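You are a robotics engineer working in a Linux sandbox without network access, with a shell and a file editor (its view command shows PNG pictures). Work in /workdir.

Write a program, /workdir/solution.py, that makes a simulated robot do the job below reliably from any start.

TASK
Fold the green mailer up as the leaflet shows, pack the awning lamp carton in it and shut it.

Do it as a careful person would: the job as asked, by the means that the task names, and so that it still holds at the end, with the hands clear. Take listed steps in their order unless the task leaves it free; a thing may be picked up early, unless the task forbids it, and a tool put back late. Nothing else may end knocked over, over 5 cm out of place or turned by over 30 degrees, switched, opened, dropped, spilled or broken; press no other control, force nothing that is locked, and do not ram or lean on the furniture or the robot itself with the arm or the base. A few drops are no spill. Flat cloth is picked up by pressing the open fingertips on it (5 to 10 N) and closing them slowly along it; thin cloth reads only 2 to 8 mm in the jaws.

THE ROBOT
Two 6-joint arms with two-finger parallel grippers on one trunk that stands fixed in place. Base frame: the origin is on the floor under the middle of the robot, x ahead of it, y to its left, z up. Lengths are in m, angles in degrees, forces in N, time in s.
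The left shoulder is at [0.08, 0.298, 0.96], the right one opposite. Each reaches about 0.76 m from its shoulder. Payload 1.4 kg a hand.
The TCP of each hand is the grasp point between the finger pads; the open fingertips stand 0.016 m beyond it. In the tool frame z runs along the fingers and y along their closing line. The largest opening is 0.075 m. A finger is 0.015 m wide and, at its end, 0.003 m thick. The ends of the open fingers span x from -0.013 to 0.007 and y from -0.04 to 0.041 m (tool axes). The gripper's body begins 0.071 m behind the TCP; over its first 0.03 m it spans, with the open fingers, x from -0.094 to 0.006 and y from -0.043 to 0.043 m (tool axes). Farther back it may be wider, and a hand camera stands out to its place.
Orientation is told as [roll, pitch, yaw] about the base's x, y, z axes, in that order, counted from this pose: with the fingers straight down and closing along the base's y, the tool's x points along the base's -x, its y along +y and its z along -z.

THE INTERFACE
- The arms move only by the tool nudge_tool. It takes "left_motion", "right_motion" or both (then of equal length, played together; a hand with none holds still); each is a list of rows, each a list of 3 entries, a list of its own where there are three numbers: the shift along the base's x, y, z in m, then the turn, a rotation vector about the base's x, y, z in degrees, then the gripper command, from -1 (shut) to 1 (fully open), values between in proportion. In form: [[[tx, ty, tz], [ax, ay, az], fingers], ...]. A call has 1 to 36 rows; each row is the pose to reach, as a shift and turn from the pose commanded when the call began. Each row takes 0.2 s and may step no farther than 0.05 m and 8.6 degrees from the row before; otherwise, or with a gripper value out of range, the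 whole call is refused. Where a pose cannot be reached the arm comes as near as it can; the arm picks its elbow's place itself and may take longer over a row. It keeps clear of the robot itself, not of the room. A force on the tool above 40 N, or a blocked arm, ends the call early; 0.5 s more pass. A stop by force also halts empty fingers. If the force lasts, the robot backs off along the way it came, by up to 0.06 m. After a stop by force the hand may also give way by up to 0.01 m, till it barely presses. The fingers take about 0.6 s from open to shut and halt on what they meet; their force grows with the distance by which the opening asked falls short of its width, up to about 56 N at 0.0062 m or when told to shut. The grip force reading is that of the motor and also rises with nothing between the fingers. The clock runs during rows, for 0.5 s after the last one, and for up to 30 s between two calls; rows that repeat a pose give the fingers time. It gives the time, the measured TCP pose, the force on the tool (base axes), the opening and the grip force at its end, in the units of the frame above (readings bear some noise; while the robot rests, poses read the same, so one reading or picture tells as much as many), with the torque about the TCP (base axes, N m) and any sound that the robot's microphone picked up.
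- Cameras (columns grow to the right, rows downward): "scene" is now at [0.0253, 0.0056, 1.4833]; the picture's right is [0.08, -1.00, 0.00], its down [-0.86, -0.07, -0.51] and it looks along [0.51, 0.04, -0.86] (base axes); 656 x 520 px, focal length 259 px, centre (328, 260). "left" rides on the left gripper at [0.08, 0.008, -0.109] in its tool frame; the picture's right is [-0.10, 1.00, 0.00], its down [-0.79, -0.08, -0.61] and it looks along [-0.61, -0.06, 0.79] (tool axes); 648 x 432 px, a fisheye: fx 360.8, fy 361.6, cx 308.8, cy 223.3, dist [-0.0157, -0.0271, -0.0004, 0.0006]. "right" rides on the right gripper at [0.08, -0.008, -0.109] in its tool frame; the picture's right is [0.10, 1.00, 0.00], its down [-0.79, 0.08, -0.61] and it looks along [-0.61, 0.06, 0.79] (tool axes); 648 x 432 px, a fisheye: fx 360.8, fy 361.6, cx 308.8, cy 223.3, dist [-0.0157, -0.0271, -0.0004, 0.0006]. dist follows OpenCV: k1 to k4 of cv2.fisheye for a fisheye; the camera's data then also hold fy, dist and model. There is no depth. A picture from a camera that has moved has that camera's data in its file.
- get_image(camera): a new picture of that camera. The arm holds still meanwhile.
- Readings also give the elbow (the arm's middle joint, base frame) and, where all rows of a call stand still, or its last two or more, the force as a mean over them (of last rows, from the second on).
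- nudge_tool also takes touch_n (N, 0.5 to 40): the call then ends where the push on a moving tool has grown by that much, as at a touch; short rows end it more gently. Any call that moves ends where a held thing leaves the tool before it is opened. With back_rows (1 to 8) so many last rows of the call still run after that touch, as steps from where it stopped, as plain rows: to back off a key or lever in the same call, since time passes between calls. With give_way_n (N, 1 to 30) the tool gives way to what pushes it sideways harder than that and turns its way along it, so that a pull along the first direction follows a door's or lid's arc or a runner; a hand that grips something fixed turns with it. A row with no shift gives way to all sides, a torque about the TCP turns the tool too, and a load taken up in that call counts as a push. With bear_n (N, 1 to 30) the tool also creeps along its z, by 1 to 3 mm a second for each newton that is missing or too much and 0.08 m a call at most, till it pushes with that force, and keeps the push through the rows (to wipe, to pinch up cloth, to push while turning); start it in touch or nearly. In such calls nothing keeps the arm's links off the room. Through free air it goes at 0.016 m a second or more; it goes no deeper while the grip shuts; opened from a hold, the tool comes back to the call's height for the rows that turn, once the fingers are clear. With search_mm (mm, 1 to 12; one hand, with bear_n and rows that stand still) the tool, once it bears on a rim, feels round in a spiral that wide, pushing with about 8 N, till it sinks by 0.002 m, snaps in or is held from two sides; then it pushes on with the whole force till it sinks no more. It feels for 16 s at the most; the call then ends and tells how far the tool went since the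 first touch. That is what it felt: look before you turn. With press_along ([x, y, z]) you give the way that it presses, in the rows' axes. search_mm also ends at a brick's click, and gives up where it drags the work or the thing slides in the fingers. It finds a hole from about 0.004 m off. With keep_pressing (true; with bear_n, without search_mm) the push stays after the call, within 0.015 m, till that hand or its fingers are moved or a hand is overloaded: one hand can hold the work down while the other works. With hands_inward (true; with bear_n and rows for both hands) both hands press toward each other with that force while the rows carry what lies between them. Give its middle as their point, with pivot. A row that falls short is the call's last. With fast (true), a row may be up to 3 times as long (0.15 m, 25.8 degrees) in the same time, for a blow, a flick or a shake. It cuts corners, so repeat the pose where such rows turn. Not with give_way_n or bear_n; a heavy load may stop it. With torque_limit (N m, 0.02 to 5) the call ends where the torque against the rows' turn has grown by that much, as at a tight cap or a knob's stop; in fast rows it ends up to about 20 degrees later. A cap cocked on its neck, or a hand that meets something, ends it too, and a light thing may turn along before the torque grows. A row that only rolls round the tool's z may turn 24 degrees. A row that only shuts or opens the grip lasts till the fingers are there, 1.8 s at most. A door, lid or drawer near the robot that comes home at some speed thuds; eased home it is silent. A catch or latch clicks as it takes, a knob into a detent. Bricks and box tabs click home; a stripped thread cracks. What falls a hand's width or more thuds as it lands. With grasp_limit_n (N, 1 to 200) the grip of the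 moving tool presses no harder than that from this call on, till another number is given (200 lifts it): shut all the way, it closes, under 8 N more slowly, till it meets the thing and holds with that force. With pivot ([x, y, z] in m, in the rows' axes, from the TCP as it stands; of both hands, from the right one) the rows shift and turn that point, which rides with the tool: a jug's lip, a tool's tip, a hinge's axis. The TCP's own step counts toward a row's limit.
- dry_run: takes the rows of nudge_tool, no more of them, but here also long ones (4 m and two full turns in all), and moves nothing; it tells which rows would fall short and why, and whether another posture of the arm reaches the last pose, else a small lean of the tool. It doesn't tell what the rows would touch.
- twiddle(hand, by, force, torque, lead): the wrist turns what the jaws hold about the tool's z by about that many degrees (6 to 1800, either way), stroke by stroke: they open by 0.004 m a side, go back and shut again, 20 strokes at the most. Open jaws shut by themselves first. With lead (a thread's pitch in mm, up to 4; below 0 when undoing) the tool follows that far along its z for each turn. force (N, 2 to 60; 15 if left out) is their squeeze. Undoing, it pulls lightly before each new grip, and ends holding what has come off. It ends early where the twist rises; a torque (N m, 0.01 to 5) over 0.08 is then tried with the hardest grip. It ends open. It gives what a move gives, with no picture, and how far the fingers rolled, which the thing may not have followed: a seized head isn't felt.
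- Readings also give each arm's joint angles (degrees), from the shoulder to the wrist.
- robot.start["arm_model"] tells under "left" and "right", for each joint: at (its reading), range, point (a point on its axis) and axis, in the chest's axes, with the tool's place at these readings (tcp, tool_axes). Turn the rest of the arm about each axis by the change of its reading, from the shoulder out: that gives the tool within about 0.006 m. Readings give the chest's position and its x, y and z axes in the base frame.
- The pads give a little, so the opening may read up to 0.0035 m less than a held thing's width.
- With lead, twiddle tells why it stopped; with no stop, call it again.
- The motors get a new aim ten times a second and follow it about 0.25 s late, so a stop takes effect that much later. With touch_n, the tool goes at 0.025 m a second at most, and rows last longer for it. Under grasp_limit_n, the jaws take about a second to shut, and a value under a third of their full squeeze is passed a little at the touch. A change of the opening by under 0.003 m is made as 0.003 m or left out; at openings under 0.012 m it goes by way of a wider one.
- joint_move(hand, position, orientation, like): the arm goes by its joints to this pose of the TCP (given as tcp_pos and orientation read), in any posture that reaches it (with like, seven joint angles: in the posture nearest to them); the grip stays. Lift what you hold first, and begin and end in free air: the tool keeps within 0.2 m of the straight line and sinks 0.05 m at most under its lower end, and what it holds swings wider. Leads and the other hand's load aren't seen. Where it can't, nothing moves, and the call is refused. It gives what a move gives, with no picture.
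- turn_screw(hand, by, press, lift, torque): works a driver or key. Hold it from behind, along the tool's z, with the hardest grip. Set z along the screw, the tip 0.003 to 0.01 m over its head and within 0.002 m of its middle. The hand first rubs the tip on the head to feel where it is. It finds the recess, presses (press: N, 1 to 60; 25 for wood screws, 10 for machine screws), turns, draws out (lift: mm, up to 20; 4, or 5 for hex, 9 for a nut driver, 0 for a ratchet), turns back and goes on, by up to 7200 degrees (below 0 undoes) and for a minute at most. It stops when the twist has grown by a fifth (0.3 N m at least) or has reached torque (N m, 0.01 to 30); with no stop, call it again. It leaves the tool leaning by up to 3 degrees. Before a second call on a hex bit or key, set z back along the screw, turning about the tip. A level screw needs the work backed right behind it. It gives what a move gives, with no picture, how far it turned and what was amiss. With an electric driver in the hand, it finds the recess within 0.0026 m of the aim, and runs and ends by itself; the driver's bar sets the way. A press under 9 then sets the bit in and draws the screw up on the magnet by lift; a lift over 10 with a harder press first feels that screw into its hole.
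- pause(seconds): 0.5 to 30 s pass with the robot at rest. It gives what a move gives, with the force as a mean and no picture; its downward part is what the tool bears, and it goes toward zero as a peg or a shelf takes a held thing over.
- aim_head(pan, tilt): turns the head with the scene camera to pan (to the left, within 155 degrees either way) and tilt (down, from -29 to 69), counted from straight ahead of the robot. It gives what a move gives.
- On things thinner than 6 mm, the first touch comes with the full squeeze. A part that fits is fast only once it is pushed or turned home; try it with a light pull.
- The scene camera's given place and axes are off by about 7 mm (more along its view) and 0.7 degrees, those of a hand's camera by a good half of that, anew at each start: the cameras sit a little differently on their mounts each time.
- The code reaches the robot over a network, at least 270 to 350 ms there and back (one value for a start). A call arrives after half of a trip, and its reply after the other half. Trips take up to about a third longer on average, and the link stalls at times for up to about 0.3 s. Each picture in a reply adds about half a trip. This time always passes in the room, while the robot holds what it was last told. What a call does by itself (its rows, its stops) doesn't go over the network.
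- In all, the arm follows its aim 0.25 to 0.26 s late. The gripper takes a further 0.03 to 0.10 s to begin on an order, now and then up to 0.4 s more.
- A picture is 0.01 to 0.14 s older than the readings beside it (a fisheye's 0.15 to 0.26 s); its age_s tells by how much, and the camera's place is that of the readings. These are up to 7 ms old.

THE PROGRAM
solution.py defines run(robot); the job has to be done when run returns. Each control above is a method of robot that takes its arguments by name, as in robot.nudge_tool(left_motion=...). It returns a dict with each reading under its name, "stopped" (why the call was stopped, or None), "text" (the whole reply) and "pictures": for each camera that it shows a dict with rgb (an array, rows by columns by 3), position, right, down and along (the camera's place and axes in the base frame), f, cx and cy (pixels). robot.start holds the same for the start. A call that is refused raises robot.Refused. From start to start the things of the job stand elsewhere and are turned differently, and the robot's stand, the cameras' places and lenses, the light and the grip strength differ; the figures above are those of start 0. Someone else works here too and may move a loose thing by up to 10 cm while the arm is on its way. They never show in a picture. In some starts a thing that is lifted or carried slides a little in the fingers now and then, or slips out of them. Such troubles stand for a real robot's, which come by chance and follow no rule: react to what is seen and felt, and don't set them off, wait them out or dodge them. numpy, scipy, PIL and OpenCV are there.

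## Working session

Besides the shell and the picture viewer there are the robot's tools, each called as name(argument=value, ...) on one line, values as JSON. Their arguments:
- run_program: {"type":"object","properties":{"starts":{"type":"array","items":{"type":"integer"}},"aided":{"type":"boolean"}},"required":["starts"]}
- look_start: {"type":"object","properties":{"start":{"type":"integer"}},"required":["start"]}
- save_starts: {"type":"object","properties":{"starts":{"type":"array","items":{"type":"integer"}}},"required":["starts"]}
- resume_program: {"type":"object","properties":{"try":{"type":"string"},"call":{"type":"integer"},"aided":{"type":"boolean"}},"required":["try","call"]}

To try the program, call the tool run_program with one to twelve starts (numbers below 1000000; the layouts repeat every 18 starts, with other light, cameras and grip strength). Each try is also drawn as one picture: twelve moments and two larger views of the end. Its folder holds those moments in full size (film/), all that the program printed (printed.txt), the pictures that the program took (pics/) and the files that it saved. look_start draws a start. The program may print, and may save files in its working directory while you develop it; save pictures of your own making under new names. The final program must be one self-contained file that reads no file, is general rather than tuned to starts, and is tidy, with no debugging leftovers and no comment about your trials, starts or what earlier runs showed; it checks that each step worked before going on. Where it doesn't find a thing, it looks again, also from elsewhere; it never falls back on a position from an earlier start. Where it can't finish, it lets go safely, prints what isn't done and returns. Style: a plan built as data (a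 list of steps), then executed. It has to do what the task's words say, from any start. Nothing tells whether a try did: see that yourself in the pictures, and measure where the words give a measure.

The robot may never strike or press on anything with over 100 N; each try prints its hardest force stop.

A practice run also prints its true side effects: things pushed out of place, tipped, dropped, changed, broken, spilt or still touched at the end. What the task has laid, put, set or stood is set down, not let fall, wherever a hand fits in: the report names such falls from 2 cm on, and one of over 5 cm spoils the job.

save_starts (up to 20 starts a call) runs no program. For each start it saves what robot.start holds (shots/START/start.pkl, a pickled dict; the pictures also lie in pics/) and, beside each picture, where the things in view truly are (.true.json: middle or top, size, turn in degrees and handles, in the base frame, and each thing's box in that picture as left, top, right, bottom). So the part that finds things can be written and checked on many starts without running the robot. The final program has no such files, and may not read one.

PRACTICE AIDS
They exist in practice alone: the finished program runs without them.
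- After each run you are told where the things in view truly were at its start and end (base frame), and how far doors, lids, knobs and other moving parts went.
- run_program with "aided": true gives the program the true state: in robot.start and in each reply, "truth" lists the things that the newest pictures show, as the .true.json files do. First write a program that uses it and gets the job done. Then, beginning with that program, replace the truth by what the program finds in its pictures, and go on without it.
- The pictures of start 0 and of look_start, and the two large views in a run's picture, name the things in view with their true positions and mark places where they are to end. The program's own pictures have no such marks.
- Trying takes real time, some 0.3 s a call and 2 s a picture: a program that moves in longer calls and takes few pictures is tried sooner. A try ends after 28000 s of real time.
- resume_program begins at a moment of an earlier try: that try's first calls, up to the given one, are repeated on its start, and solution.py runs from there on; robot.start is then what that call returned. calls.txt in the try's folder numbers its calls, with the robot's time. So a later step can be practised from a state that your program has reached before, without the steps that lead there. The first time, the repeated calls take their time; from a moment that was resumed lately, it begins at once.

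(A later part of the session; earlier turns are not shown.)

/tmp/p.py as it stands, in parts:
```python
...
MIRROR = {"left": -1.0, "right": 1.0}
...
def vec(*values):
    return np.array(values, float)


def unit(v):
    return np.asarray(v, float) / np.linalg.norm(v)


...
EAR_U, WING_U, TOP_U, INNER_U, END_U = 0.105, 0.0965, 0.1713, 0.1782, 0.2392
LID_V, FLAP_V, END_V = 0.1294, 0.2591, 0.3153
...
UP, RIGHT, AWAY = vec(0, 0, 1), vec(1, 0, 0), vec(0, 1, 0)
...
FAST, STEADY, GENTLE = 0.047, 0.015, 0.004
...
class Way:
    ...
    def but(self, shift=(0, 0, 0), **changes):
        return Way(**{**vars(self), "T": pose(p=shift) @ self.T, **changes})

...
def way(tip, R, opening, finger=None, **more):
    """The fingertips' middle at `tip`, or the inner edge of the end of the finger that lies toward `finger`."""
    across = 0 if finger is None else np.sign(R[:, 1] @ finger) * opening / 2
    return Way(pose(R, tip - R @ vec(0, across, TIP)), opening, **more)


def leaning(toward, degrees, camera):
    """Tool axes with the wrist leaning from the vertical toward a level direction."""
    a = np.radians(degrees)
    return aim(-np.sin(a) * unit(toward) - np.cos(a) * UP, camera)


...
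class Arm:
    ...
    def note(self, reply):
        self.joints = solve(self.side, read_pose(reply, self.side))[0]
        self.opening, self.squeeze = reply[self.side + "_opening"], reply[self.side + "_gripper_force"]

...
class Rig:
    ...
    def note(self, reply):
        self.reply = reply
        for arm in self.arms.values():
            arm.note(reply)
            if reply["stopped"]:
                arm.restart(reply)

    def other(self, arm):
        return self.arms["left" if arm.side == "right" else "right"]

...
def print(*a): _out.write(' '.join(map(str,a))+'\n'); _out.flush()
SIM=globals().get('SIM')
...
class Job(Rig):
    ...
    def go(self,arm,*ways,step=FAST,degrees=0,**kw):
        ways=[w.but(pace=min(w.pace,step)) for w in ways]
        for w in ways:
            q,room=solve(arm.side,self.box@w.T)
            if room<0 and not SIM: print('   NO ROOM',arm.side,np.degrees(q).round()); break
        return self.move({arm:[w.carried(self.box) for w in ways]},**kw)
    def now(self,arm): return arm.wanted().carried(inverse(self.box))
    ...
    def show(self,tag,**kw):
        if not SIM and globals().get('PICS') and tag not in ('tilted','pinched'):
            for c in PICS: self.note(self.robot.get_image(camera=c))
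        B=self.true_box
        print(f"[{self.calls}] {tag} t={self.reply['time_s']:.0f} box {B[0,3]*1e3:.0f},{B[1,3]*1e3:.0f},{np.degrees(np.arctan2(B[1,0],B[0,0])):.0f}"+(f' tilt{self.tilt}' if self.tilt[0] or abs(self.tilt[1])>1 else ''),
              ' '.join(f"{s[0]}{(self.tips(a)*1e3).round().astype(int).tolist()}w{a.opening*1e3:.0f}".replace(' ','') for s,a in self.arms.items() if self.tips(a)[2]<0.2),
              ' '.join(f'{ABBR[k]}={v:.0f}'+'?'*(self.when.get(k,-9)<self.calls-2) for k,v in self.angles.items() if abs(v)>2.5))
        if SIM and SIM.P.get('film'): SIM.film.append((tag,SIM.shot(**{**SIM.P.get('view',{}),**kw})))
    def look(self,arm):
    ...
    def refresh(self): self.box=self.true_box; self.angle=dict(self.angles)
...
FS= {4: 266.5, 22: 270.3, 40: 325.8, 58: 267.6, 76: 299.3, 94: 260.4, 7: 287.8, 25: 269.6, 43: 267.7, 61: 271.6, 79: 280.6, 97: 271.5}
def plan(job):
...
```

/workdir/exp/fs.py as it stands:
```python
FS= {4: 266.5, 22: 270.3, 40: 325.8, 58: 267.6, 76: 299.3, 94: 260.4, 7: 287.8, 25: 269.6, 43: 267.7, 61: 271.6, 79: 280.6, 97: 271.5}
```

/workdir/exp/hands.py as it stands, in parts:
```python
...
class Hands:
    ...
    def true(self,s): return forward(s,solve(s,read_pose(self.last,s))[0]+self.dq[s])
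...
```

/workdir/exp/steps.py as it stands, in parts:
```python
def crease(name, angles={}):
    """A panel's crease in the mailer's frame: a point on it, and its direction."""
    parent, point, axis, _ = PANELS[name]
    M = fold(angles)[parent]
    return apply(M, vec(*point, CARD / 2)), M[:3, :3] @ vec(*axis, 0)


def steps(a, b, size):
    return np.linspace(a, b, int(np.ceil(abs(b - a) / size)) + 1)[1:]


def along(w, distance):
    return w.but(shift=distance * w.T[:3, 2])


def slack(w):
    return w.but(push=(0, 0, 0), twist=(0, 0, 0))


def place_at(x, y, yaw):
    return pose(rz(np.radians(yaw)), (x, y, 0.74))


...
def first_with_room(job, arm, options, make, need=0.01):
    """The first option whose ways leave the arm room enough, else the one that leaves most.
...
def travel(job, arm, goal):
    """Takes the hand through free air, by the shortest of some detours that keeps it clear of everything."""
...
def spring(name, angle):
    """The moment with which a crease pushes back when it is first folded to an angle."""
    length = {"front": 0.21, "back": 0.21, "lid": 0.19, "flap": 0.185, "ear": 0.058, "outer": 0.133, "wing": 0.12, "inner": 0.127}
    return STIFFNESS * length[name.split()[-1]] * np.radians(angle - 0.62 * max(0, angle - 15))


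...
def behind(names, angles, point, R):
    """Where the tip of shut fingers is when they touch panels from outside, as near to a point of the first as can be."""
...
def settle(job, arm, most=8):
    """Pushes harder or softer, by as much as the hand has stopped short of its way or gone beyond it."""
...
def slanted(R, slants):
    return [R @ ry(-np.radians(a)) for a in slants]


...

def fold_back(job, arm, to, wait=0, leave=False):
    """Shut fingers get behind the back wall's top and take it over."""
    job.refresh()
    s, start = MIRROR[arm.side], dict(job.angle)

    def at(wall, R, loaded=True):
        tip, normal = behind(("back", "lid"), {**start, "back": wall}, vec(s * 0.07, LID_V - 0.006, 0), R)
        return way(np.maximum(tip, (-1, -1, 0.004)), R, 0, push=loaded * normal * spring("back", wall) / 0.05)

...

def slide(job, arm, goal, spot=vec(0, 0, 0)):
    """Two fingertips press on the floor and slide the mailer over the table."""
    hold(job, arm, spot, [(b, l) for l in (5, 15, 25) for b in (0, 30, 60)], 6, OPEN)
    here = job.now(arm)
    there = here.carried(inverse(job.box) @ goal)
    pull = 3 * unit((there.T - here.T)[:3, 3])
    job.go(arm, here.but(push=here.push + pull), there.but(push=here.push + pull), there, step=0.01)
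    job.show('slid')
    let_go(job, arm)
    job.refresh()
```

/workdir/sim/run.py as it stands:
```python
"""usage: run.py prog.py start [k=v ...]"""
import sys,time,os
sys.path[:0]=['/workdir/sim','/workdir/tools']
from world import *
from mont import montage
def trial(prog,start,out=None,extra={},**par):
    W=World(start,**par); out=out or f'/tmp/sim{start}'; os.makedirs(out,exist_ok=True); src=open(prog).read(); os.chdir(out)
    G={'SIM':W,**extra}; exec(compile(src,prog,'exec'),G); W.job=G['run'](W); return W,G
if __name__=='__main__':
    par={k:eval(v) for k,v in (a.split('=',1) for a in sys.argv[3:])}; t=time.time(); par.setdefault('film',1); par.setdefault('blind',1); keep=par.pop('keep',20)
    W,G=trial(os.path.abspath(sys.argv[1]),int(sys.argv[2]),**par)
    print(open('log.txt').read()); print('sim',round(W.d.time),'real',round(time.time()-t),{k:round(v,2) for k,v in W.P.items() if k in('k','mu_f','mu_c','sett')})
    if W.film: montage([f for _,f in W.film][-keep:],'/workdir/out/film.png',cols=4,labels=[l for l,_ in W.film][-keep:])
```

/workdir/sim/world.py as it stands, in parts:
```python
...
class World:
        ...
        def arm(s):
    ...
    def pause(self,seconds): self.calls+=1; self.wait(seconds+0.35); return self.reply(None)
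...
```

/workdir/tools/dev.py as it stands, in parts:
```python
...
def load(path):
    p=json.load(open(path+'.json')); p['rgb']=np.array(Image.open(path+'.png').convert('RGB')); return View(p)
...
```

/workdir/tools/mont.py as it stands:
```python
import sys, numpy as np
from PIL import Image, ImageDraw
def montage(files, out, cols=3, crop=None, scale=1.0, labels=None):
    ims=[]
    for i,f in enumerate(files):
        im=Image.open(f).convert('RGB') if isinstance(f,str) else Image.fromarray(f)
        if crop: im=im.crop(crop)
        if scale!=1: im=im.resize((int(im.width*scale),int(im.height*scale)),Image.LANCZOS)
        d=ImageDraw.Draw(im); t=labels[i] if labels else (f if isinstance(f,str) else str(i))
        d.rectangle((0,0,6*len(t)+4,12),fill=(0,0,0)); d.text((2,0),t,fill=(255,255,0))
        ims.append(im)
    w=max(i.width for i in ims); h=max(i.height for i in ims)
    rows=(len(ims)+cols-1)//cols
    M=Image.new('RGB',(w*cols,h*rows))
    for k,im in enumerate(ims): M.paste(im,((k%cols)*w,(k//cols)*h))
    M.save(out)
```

View /workdir/start0/pics/000_scene.png

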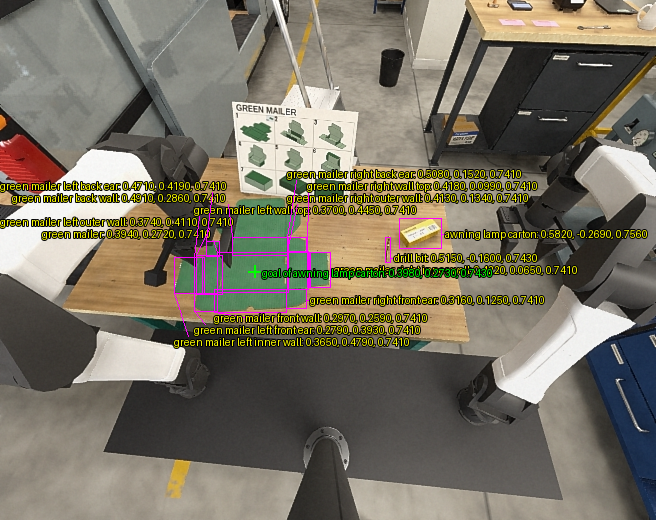

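```bash
cd /workdir; python3 - <<'E'
s=open('exp/steps.py').read()
a=s.index('def fold_back('); b=s.index('def slide(')
s=s[:a]+'''def fold_back(job, arm, to, waits=(), leave=False):
    """Shut fingers get behind the back wall's top and take it over."""
    job.refresh()
    s, start = MIRROR[arm.side], dict(job.angle)
    pivot, axis = crease("back")

    def at(wall, R, loaded=True):
        tip, normal = behind(("back", "lid"), {**start, "back": wall}, vec(s * 0.07, LID_V - 0.008, 0), R)
        push = unit(normal - np.interp(wall, (100, 130), (0, 1.5)) * UP)
        return way(np.maximum(tip, (-1, -1, 0.004)), R, 0, push=loaded * push * spring("back", wall) / max(0.03, np.cross(tip - pivot, push) @ axis))

    def entry(R):
        w = at(start["back"], R, False)
        return w.but(shift=0.065 * AWAY - (w.T[2, 3] - 0.022) * UP)

    postures = [R for lean in (52, 45) for R in slanted(leaning(arm.out, lean, -AWAY), range(0, 41, 4))]
    R = postures[first_with_room(job, arm, range(len(postures)), lambda k: [
        (w, {"back": 0}) for w in (entry(postures[k]).but(shift=0.03 * UP), at(90, postures[k]), at(to, postures[k]).but(shift=0.02 * UP))], need=0.005)]
    travel(job, arm, entry(R).but(shift=0.07 * arm.out + 0.02 * UP))
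    job.look(arm)
    job.go(arm, entry(R), step=STEADY)
    job.show('under')
    job.go(arm, at(75, R), *[at(a, R) for a in steps(75, 95, 6)], step=STEADY)
    job.show('95')
    job.go(arm, *[at(a, R) for a in steps(95, 135, 6)], step=STEADY)
    job.show('135')
    if leave:
        settle(job, arm, 3)
        job.show('settled')
        helper = job.other(arm)
        here = job.now(helper)
        job.go(helper, here.but(push=0.5 * here.push), slack(here), slack(here).but(shift=0.012 * UP),
               slack(here).but(shift=0.03 * UP + 0.06 * helper.out), slack(here).but(shift=0.06 * UP + 0.22 * helper.out))
        job.show('holder gone')
    job.go(arm, *[at(a, R) for a in steps(135, to, 5)], step=STEADY)
    job.show('down')
    for _ in range(2):
        settle(job, arm, 4)
        job.show('settled')
    for seconds in waits:
        for _ in range(seconds // 30): job.note(job.robot.pause(seconds=30))
        job.show('waited')
    job.go(arm, *[at(a, R, False) for a in steps(to, 70, 10)], step=STEADY)
    job.go(arm, along(job.now(arm), -0.1))
    job.show('left')


'''+s[b:]
open('exp/steps.py','w').write(s)
E
cat > exp/x4.py <<'E'
PICS=('scene',)
def main(job):
    x=job.box[0,3]; P=plan(job); L=job.arms['left']; R=job.arms['right']; o=L.out; m=-1; across=P[10][3]
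    f0=job.robot.start['pictures']['scene']['f']; st=(SIM and SIM.P.get('st')) or (13 if x<0.32 else min((7,25,43,61,79),key=lambda k:abs(FS[k]-f0)))
    def do(*ks):
        for k in ks:
            f,*args=P[k] if isinstance(k,int) else k; print('==',k if isinstance(k,int) else '',f.__name__,args[0].side); f(job,*args)
    wingpry=(pry,L,'left wing',o*WING_U+0.205*AWAY,o,0.0542,-AWAY)
    front=(*P[11][:-1],168,(),(30,90))
    if st in (7,61,13):
        do(0,wingpry,(hold,R,0.0*o-0.02*AWAY,[(b,l) for l in (30,40,50) for b in (70,50,90,30)],10,0.06,{'back':95,'lid':10}),(lift_lid,L),(let_go,R),
           (hold,R,0.02*o-0.03*AWAY,[(b,l) for l in (35,45,52) for b in (90,110,70,130,50,30,10)],10,0,{'back':125}),(fold_back,L,145 if st==7 else 165,(90,) if st==7 else (),st!=7),*[(let_go,R)]*(st==7))
    elif st==25: do(0,8,(hold,R,-0.04*o+0.02*AWAY,across),front,(let_go,R))
    elif st==79: do(0,(slide,L,place_at(0.39,0.13,-85)),8,(hold,R,-0.04*o+0.02*AWAY,across),(*front[:-3],145,(),(30,)),(let_go,R))
    else: do(0,(pry,L,'left inner',o*INNER_U,o,0.061,-AWAY),(hold,R,-0.04*o+0.0*AWAY,across),13,24,(park,L),(let_go,R))
E
cat tools/bx.sh; tools/bx.sh /tmp/p.py exp/steps.py exp/fs.py exp/m1p.py exp/x4.py
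(python3 sim/run.py /tmp/p.py 13 st=13 > /tmp/a13.txt 2>&1 &  python3 sim/run.py /tmp/p.py 7 st=7 > /tmp/a7.txt 2>&1; wait); grep -v "^   look" /tmp/a13.txt | cut -c1-170; grep -v "^   look" /tmp/a7.txt | cut -c1-170
```

```text
#!/bin/bash
# usage: bx.sh out.py files...
o=$1; shift; cd /workdir; cat src/kin.py src/cam.py src/model.py src/body.py src/fit.py src/mount.py src/motion.py exp/job.py "$@" > $o
== 0 park right
==  pry left
[8] tilted t=14 box 307,182,-85 l[-118,203,21]w49 LW=40
[9] pried left wing t=16 box 305,179,-86 l[-141,204,77]w75 LW=14
==  hold right
   option 5 of 12 0.018
   force 7.3
[12] holds t=25 box 305,179,-86 l[-141,204,77]w75 r[0,-21,7]w60 LW=15
==  lift_lid left
   option 2 of 7 0.006
   posture 10 [[20, 69, -21, -34, 66, 15], [19, 51, -12, -15, 61, 47], [24, 21, 31, -18, 50, 112]]
   travel spare 0.0 [np.float64(0.052), np.float64(-0.002)]
[15] landed t=34 box 305,179,-86 l[-156,187,30]w60 r[-1,-20,7]w60 LW=15
[16] under t=37 box 305,179,-86 l[-95,189,30]w60 r[-1,-20,7]w60 LW=22
[17] 50 t=40 box 305,179,-86 l[-90,127,118]w60 r[-1,-20,7]w60 back=47 lid=13 LW=20
[18] lifted t=42 box 305,180,-86 l[-100,14,119]w60 r[-1,-20,7]w60 back=87 lid=29 LW=35
[19] left t=46 box 304,180,-86 l[-180,166,89]w60 r[-2,-20,7]w60 back=37 lid=8 LW=17
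==  let_go right
==  hold right
   option 17 of 21 -0.009
   force 9.0
[23] holds t=56 box 305,180,-86 l[-180,166,89]w60 r[-20,-27,8]w0 lid=6 LW=15
==  fold_back left
   travel spare 0.0 [np.float64(0.001), np.float64(-0.0)]
[26] under t=61 box 305,180,-86 l[-70,189,13]w0 r[-20,-27,8]w0 lid=3 LW=14
[27] 95 t=64 box 305,180,-86 l[-67,53,55]w0 r[-20,-27,8]w0 lid=5 LW=15
[28] 135 t=66 box 305,180,-86 l[-74,22,30]w0 r[-20,-27,8]w0 lid=5 LW=15
   settle -15.5 mm 5.4 + 0.0 N
[28] settled t=66 box 305,180,-86 l[-74,22,30]w0 r[-20,-27,8]w0 lid=5 LW=15
[29] holder gone t=69 box 305,180,-86 l[-74,22,30]w0 r[202,-32,62]w0 back=13 lid=5 LW=15
[30] down t=71 box 305,180,-86 l[-75,10,6]w0 r[202,-32,63]w0 back=13 lid=5 LW=15
   settle -13.6 mm 5.4 + 0.0 N
[30] settled t=71 box 305,180,-86 l[-75,10,6]w0 r[202,-32,63]w0 back=13 lid=5 LW=15
   settle -13.6 mm 5.4 + 0.0 N
[30] settled t=71 box 305,180,-86 l[-75,10,6]w0 r[202,-32,63]w0 back=13 lid=5 LW=15
[32] left t=76 box 305,180,-86 l[-148,101,107]w0 r[202,-32,63]w0 back=13 lid=5 LW=15

sim 76 real 9 {'k': 1.32, 'mu_f': 0.96, 'mu_c': 0.57, 'sett': 0.57}
== 0 park right
==  pry left
   option 2 of 11 0.026
[8] tilted t=16 box 346,199,-88 l[-118,205,22]w49 LW=40
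[9] pried left wing t=18 box 346,202,-87 l[-125,205,76]w75 LW=15
==  hold right
   option 5 of 12 0.018
   force 6.9
[12] holds t=27 box 346,202,-87 l[-125,205,76]w75 r[-2,-22,7]w60 LW=14
==  lift_lid left
   option 5 of 7 0.01
   posture 25 [[22, 63, -8, -69, 66, -16], [21, 55, -20, -20, 63, 37], [24, 30, 17, -12, 49, 113]]
[15] landed t=35 box 346,202,-87 l[-157,190,30]w60 r[-2,-22,7]w60 LW=14
[16] under t=37 box 346,202,-87 l[-98,191,30]w60 r[-2,-22,7]w60 LW=22
[17] 50 t=40 box 346,202,-87 l[-90,126,116]w60 r[-3,-22,7]w60 back=48 lid=11 LW=21
[18] lifted t=43 box 346,202,-87 l[-103,9,119]w60 r[-3,-22,7]w60 back=89 lid=26 LW=37
[19] left t=47 box 346,203,-87 l[-180,166,97]w60 r[-3,-21,7]w60 back=37 lid=5 LW=16
==  let_go right
==  hold right
   option 19 of 21 -0.007
   force 6.5
   travel spare 0.0 [np.float64(0.066), np.float64(0.001)]
[23] holds t=56 box 346,203,-87 l[-180,166,97]w60 r[-20,-30,8]w0 back=37 lid=4 LW=14
==  fold_back left
   option 1 of 22 0.01
   travel spare 0.0 [np.float64(-0.007), np.float64(-0.064)]
   TEXT 24 out of reach, approached as far as the arm can: row 7 (left: out of reach [ 23.  83. -63.  -2.  51.  27.]) 
   TEXT 26 out of reach, approached as far as the arm can: row 1 (left: out of reach [ 20.  86. -65. -10.  53.  23.]) 
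[26] under t=61 box 345,202,-88 l[-81,201,16]w0 r[-22,-29,8]w0 back=23 LW=64
[27] 95 t=64 box 344,200,-89 l[-89,84,60]w0 r[-22,-28,8]w0 back=87 lid=-37 LW=55
[28] 135 t=67 box 343,200,-89 l[-90,58,53]w0 r[-23,-28,8]w0 back=107 lid=-51 LW=57
[29] down t=68 box 343,200,-89 l[-89,56,50]w0 r[-23,-28,8]w0 back=111 lid=-54 LW=57
   settle 16.8 mm 5.3 + 4.0 N
[30] settled t=70 box 343,200,-89 l[-89,54,47]w0 r[-23,-28,8]w0 back=114 lid=-55 LW=58
   settle 13.7 mm 9.3 + 4.0 N
[31] settled t=71 box 342,201,-88 l[-89,42,33]w0 r[-23,-27,8]w0 back=138 lid=-28 LBE=-7 LW=30 RBE=-7
[34] waited t=162 box 317,206,-76 l[-83,74,3]w0 r[-26,-6,8]w0 back=92 lid=-17 LW=38
[36] left t=166 box 318,205,-77 l[-122,149,108]w0 r[-27,-5,8]w0 back=67 lid=-25 LW=30
==  let_go right

sim 169 real 20 {'k': 1.18, 'mu_f': 0.97, 'mu_c': 0.57, 'sett': 0.57}
```

```bash
cd /workdir
python3 - <<'E'
import json,numpy as np
for i in (0,5,7,14):
    T={}
    for c in ['scene','left','right']:
        for t in json.load(open(f'shots/{i}/pics/000_{c}.true.json'))['things']: T[t['name']]=t
    print(i,[ (k,v) for k,v in T.items() if 'mailer ' not in k and 'carton' not in k and k!='green mailer'])
E
cat exp/m1.py | head -30; cat tools/dev.py; cat src/fit.py; cat src/cam.py
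```

```text
0 [('drill bit', {'name': 'drill bit', 'centre': [0.515, -0.16, 0.743], 'size': [0.104, 0.006, 0.007], 'yaw': -7.0, 'tilt': 0, 'foot_top_z': [0.74, 0.747], 'box': [499, 193, 540, 262]})]
5 []
7 []
14 []
def plan(job):
    s='left' if job.box[1,3]>0 else 'right'; s=job.memo.setdefault('side',s); L=job.arms[s]; R=job.other(L); o=L.out; m=MIRROR[s]; t=R.side
    across=[(b,l) for l in (25,35,45) for b in (90,70,50,30)]
    def flap(a): g=MIRROR[a.side]; return (sweep,a,a.side+' outer',(g*0.158,-0.03),(g*0.238,-0.03),slanted(leaning(a.out,40,-AWAY),range(8,41,4)),92,(a.side+' top',a.side+' inner'))
    def front_ear(a): g=MIRROR[a.side]; return (sweep,a,a.side+' front ear',(g*0.148,-0.1),(g*0.166,-0.1),[leaning(a.out,l,a.out) for l in (35,25,15)],138)
    def pry_flap(a): return (pry,a,a.side+' inner',a.out*INNER_U-0.04*AWAY,a.out,0.061,-AWAY,range(12,41,4))
    return [(park,R),
      (pry,L,s+' back ear',o*EAR_U+0.093*AWAY,o,0.0624,-AWAY),
      (hold,R,-0.05*o-0.015*AWAY,across),
      (sweep,L,s+' back ear',(m*0.147,0.093),(m*0.1665,0.093),slanted(leaning(o,40,-AWAY),range(0,41,4)),138),
      (raise_back,L,False),(let_go,R),(park,R),
      (drag,L,place_at(0.385,np.clip(job.box[1,3],-0.2,0.2),-90)),
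      (pry,L,'front',0.04*o-HALF_V*AWAY,-AWAY,0.0629,-o,(0,)), pry_flap(L),
      (hold,R,-0.06*o+0.02*AWAY,across),
      (sweep,L,'front',(m*0.04,-0.109),(m*0.04,-0.1285),[leaning(-AWAY,l,-o) for l in (35,25,15,10,5)],138),
      front_ear(L), flap(L), (let_go,R),(park,L), pry_flap(R), (park,R),
      (hold,L,0.06*o-0.035*AWAY,[(0,8),(0,15)]),
      front_ear(R),
      (sweep,R,t+' back ear',(-m*0.147,0.105),(-m*0.1665,0.105),slanted(leaning(-o,45,-AWAY),range(20,41,4)),138),
      flap(R),(stand_back,R),(let_go,L),(roll,L),
      (unpinch,R),(park,R),(hold,L,0.06*o-0.035*AWAY,[(0,8)]),(roll,R)]
def main(job):
    P=plan(job); a,b=globals().get('RANGE',(0,99))
    for k,(f,*args) in list(enumerate(P))[a:b]:
        print('==',k,f.__name__,args[0].side); f(job,*args)
import pickle,json,sys,os,glob
sys.path.insert(0,'/workdir/tools')
from mont import montage
from PIL import Image, ImageDraw
for f in ['kin','cam','model','fit','mount']: exec(open(f'/workdir/src/{f}.py').read())
np.set_printoptions(precision=4,suppress=True,linewidth=200)
def load(path):
    p=json.load(open(path+'.json')); p['rgb']=np.array(Image.open(path+'.png').convert('RGB')); return View(p)
def truths(i):
    T={}
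    for c in ['scene','left','right']:
        for t in json.load(open(f'/workdir/shots/{i}/pics/000_{c}.true.json'))['things']: T[t['name']]=t
    return T
def truth(i):
    m=truths(i)['green mailer']; return pose(rz(np.radians(m['yaw'])),[m['centre'][0],m['centre'][1],0.74])
def overlay(V,C,angles={},scale=2):
    im=cv2.resize(V.rgb,None,fx=scale,fy=scale,interpolation=cv2.INTER_CUBIC); placed=fold(angles)
    for n in PANELS:
        px=V.pixels(apply(C@placed[n],OUTLINES[n][0]+[0,0,CARD/2]))
        for p in px: 
            if abs(p).max()<2000: cv2.circle(im,tuple(np.round(((p+0.5)*scale-0.5)*8).astype(int).tolist()),6,(255,0,0),-1,cv2.LINE_AA,3)
    return im
GRID=[vec(0,0,0,a,b,c)*np.pi/180 for a in sorted(np.arange(-7.5,7.6,1.5),key=abs) for b in sorted(np.arange(-7.5,7.6,1.5),key=abs) for c in (0,-3,3)]
def handfit(V,B,angles={}):
    C0=inverse(V.T)@B
    cam=lambda x: nudged(x)@C0
    k=best_overlap(V,[cam(x) for x in GRID],fold(angles))
    F=Fit([(V,cam)],lambda x:angles,[0.015]*3+[0.07]*3,GRID[k],reaches=(24,16,10,6,3,3))
    return F,cam(F.x)


def sample(image, pixels):
    shape = pixels.shape[:-1]
    flat = pixels.reshape(-1, 2).astype(np.float32)
    flat = np.pad(flat, ((0, -len(flat) % 256), (0, 0))).reshape(-1, 256, 2)
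    values = cv2.remap(image, flat[..., 0], flat[..., 1], cv2.INTER_LINEAR, borderValue=0)
    return values.reshape(-1, *image.shape[2:])[:int(np.prod(shape))].reshape(*shape, *image.shape[2:])


class Colours:
    """What each pixel of a picture shows: green card, the table's wood, or anything bright enough to be background."""

    def __init__(self, rgb):
        r, g, b = cv2.split(cv2.GaussianBlur(rgb.astype(np.float32), (0, 0), 0.7))
        over_red, over_blue = (g - r) / (g + r + 12), (g - b) / (g + b + 12)
        self.tint = g - r
        self.green = ((over_red > 0.09) & (over_blue > 0.05) & (over_blue > 0.3 * over_red) & (g > 22)).astype(np.float32)
        self.wood = ((over_red < -0.025) & (over_blue > 0.07) & (r > 70)).astype(np.float32)
        self.clear = np.maximum(self.wood, (over_red < 0.06) & (g > 100))


def silhouette(view, C, placed, names=PANELS):
    """Mask of the mailer as a camera sees it; C takes the mailer's frame to the camera's."""
    mask = np.zeros(view.rgb.shape[:2], np.uint8)
    for name in names:
        ring = apply(C @ placed[name], OUTLINES[name][2])
        if ring[:, 2].max() > 0:
            outline = np.round(np.clip(view.pixels(ring), -3000, 3000) * 8).astype(np.int32)
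            cv2.fillPoly(mask, [outline], 1, shift=3)
    return mask.astype(np.float32)


def rim_points(view, C, placed, skip=()):
    """Points of the panels' rims that lie on the silhouette: (panel, point in the flat blank, outward in the picture)."""
    mask, found = silhouette(view, C, placed), []
    for name, (points, outward, _) in OUTLINES.items():
        if name in skip:
            continue
        T = C @ placed[name]
        sight = inverse(T)[:3, 3] - points
        upper = (sight[:, 2] > 0) ^ (np.sum(sight * outward, 1) > 0)
        points = points + np.outer(np.where(upper, 0.5, -0.5), vec(0, 0, CARD))
        local = apply(T, points)
        at = view.pixels(local)
        along = view.pixels(apply(T, points + 0.001 * np.cross(outward, vec(0, 0, 1)))) - at
        normal = along[:, ::-1] * (1, -1) / (np.linalg.norm(along, axis=1, keepdims=True) + 1e-9)
        normal *= np.sign(np.sum(normal * (view.pixels(apply(T, points + 0.001 * outward)) - at), 1))[:, None]
        seen = (local[:, 2] > 0.25 * np.linalg.norm(local, axis=1)) & (np.linalg.norm(along, axis=1) > 0.1)
        seen &= np.all((at > 3) & (at < np.array(mask.shape[::-1]) - 4), 1)
        for distance in (2.5, 4.5, 7):
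            seen &= sample(mask, at + distance * normal) < 0.3
        if seen.any():
            found.append((name, points[seen], normal[seen]))
    return found


def find_edges(colours, at, normal, reach):
    """How far along each normal the card really ends against the background; NaN where that is not seen."""
    steps = np.arange(-reach - 4, reach + 4.5, 1.0)
    lines = at[:, None] + steps[:, None] * normal[:, None]
    green, clear, tint = (sample(m, lines) for m in (colours.green, colours.clear, colours.tint))
    fall = tint[:, 3:-5] - tint[:, 5:-3]
    valid = (green[:, 1:-7] > 0.5) & (clear[:, 7:-1] > 0.5) & (clear[:, 8:] > 0.5)
    padded = np.pad(fall, ((0, 0), (1, 1)), mode="edge")
    valid &= (fall >= padded[:, :-2]) & (fall >= padded[:, 2:]) & (fall > 6)
    score = np.where(valid, np.minimum(fall, 25) - np.abs(steps[4:-4]) * 12 / reach, -1e3)
    k, rows = score.argmax(1), np.arange(len(at))
    a, b, c = padded[rows, k], padded[rows, k + 1], padded[rows, k + 2]
    offset = steps[4:-4][k] + np.clip(0.5 * (a - c) / np.minimum(a - 2 * b + c, -1e-3), -0.5, 0.5)
    return np.where(valid.any(1), offset, np.nan)


class Fit:
    """Fits parameters, each of spread `sigma` about 0, so that the model's silhouette lies on the card's edges.
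    `scenes` lists (view, function of the parameters giving mailer-to-camera); `shape` gives the crease angles."""

    def __init__(self, scenes, shape, sigma, start=None, reaches=(24, 12, 6, 3), skip=()):
        sigma = np.asarray(sigma, float)
        x = np.zeros(len(sigma)) if start is None else np.array(start, float)
        for view, _ in scenes:
            view.colours = getattr(view, "colours", None) or Colours(view.rgb)
        self.count, self.rms, information = 0, np.inf, np.eye(len(x))
        for reach in reaches:
            placed = fold(shape(x))
            rims = [rim_points(view, camera(x), placed, skip) for view, camera in scenes]
            if not any(rims):
                break

            def project(y):
                moved = fold(shape(y))
                return [view.pixels(apply(camera(y), np.vstack([apply(moved[n], p) for n, p, _ in rim])))
                        for (view, camera), rim in zip(scenes, rims) if rim]

            at, normals = project(x), [np.vstack([r[2] for r in rim]) for rim in rims if rim]
            seen = [view for (view, _), rim in zip(scenes, rims) if rim]
            offset = np.concatenate([find_edges(v.colours, a, n, reach) for v, a, n in zip(seen, at, normals)])
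            at, normal, good = np.vstack(at), np.vstack(normals), np.isfinite(offset)
            J = np.column_stack([np.sum((np.vstack(project(x + 1e-3 * d)) - at) * normal, 1) / 1e-3
                                 for d in np.diag(sigma)])[good]
            offset, step = offset[good], np.zeros(len(x))
            for width in np.geomspace(reach, max(0.6, reach / 8), 6):
                weight = 1 / (1 + ((offset - J @ step) / width) ** 2) ** 2 / (4 * max(1.0, reach / 6) ** 2)
                information = J.T @ (J * weight[:, None]) + np.eye(len(x))
                step = np.linalg.solve(information, J.T @ (weight * offset) - x / sigma)
            x = x + step * sigma
            miss = np.abs(offset - J @ step)
            self.count, self.rms = int((miss < 1.5).sum()), np.sqrt(np.mean(np.minimum(miss, 1.5) ** 2)) if len(miss) else np.inf
        self.x, self.covariance = x, np.linalg.inv(information) * np.outer(sigma, sigma)


def nudged(x, pivot=(0, 0, 0)):
    """A small motion: x[:3] shifts, x[3:6] turns about the pivot."""
    R = turn(x[3:6])
    return pose(R, np.asarray(pivot) - R @ pivot + x[:3])


def best_overlap(view, cameras, placed):
    """Which of several mailer-to-camera poses puts the card on green and its surroundings on wood."""
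    view.colours = getattr(view, "colours", None) or Colours(view.rgb)
    rim = rim_points(view, cameras[0], placed)
    if not rim:
        return 0
    points = np.vstack([apply(placed[n], p) for n, p, _ in rim])[::2]
    normal = np.vstack([r[2] for r in rim])[::2]
    sign = cv2.GaussianBlur(view.colours.green - view.colours.wood, (0, 0), 3)
    at = view.pixels(np.array([apply(C, points) for C in cameras]))
    return int(np.argmax((sample(sign, at - 7 * normal) - sample(sign, at + 7 * normal)).sum(1)))


class View:
    """A picture with its lens; `T` is the camera's pose as the robot reads it."""

    def __init__(self, picture):
        self.rgb = np.asarray(picture["rgb"])
        axes = np.column_stack([picture["right"], picture["down"], picture["along"]])
        self.T = pose(Rotation.from_matrix(axes).as_matrix(), picture["position"])
        self.focal = vec(picture["f"], picture.get("fy", picture["f"]))
        self.centre = vec(picture["cx"], picture["cy"])
        self.dist = np.asarray(picture["dist"]) if picture.get("model") == "fisheye" else None

    def bend(self, angle):
        a2 = angle * angle
        return angle * (1 + a2 * (self.dist[0] + a2 * (self.dist[1] + a2 * (self.dist[2] + a2 * self.dist[3]))))

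    def pixels(self, points):
        """Pixels of points that are given in the camera's own frame."""
        if self.dist is None:
            return points[..., :2] / np.maximum(points[..., 2:], 1e-3) * self.focal + self.centre
        r = np.maximum(np.linalg.norm(points[..., :2], axis=-1, keepdims=True), 1e-9)
        angle = np.minimum(np.arctan2(r, points[..., 2:]), 1.45)
        return points[..., :2] / r * self.bend(angle) * self.focal + self.centre

    def rays(self, pixels):
        """Directions, in the camera's own frame, in which pixels look."""
        xy = (np.asarray(pixels, float) - self.centre) / self.focal
        if self.dist is None:
            d = np.concatenate([xy, np.ones_like(xy[..., :1])], -1)
            return d / np.linalg.norm(d, axis=-1, keepdims=True)
        r = np.maximum(np.linalg.norm(xy, axis=-1, keepdims=True), 1e-9)
        grid = np.linspace(0, 1.45, 300)
        angle = np.interp(r, self.bend(grid), grid)
        return np.concatenate([xy / r * np.sin(angle), np.cos(angle)], -1)
```

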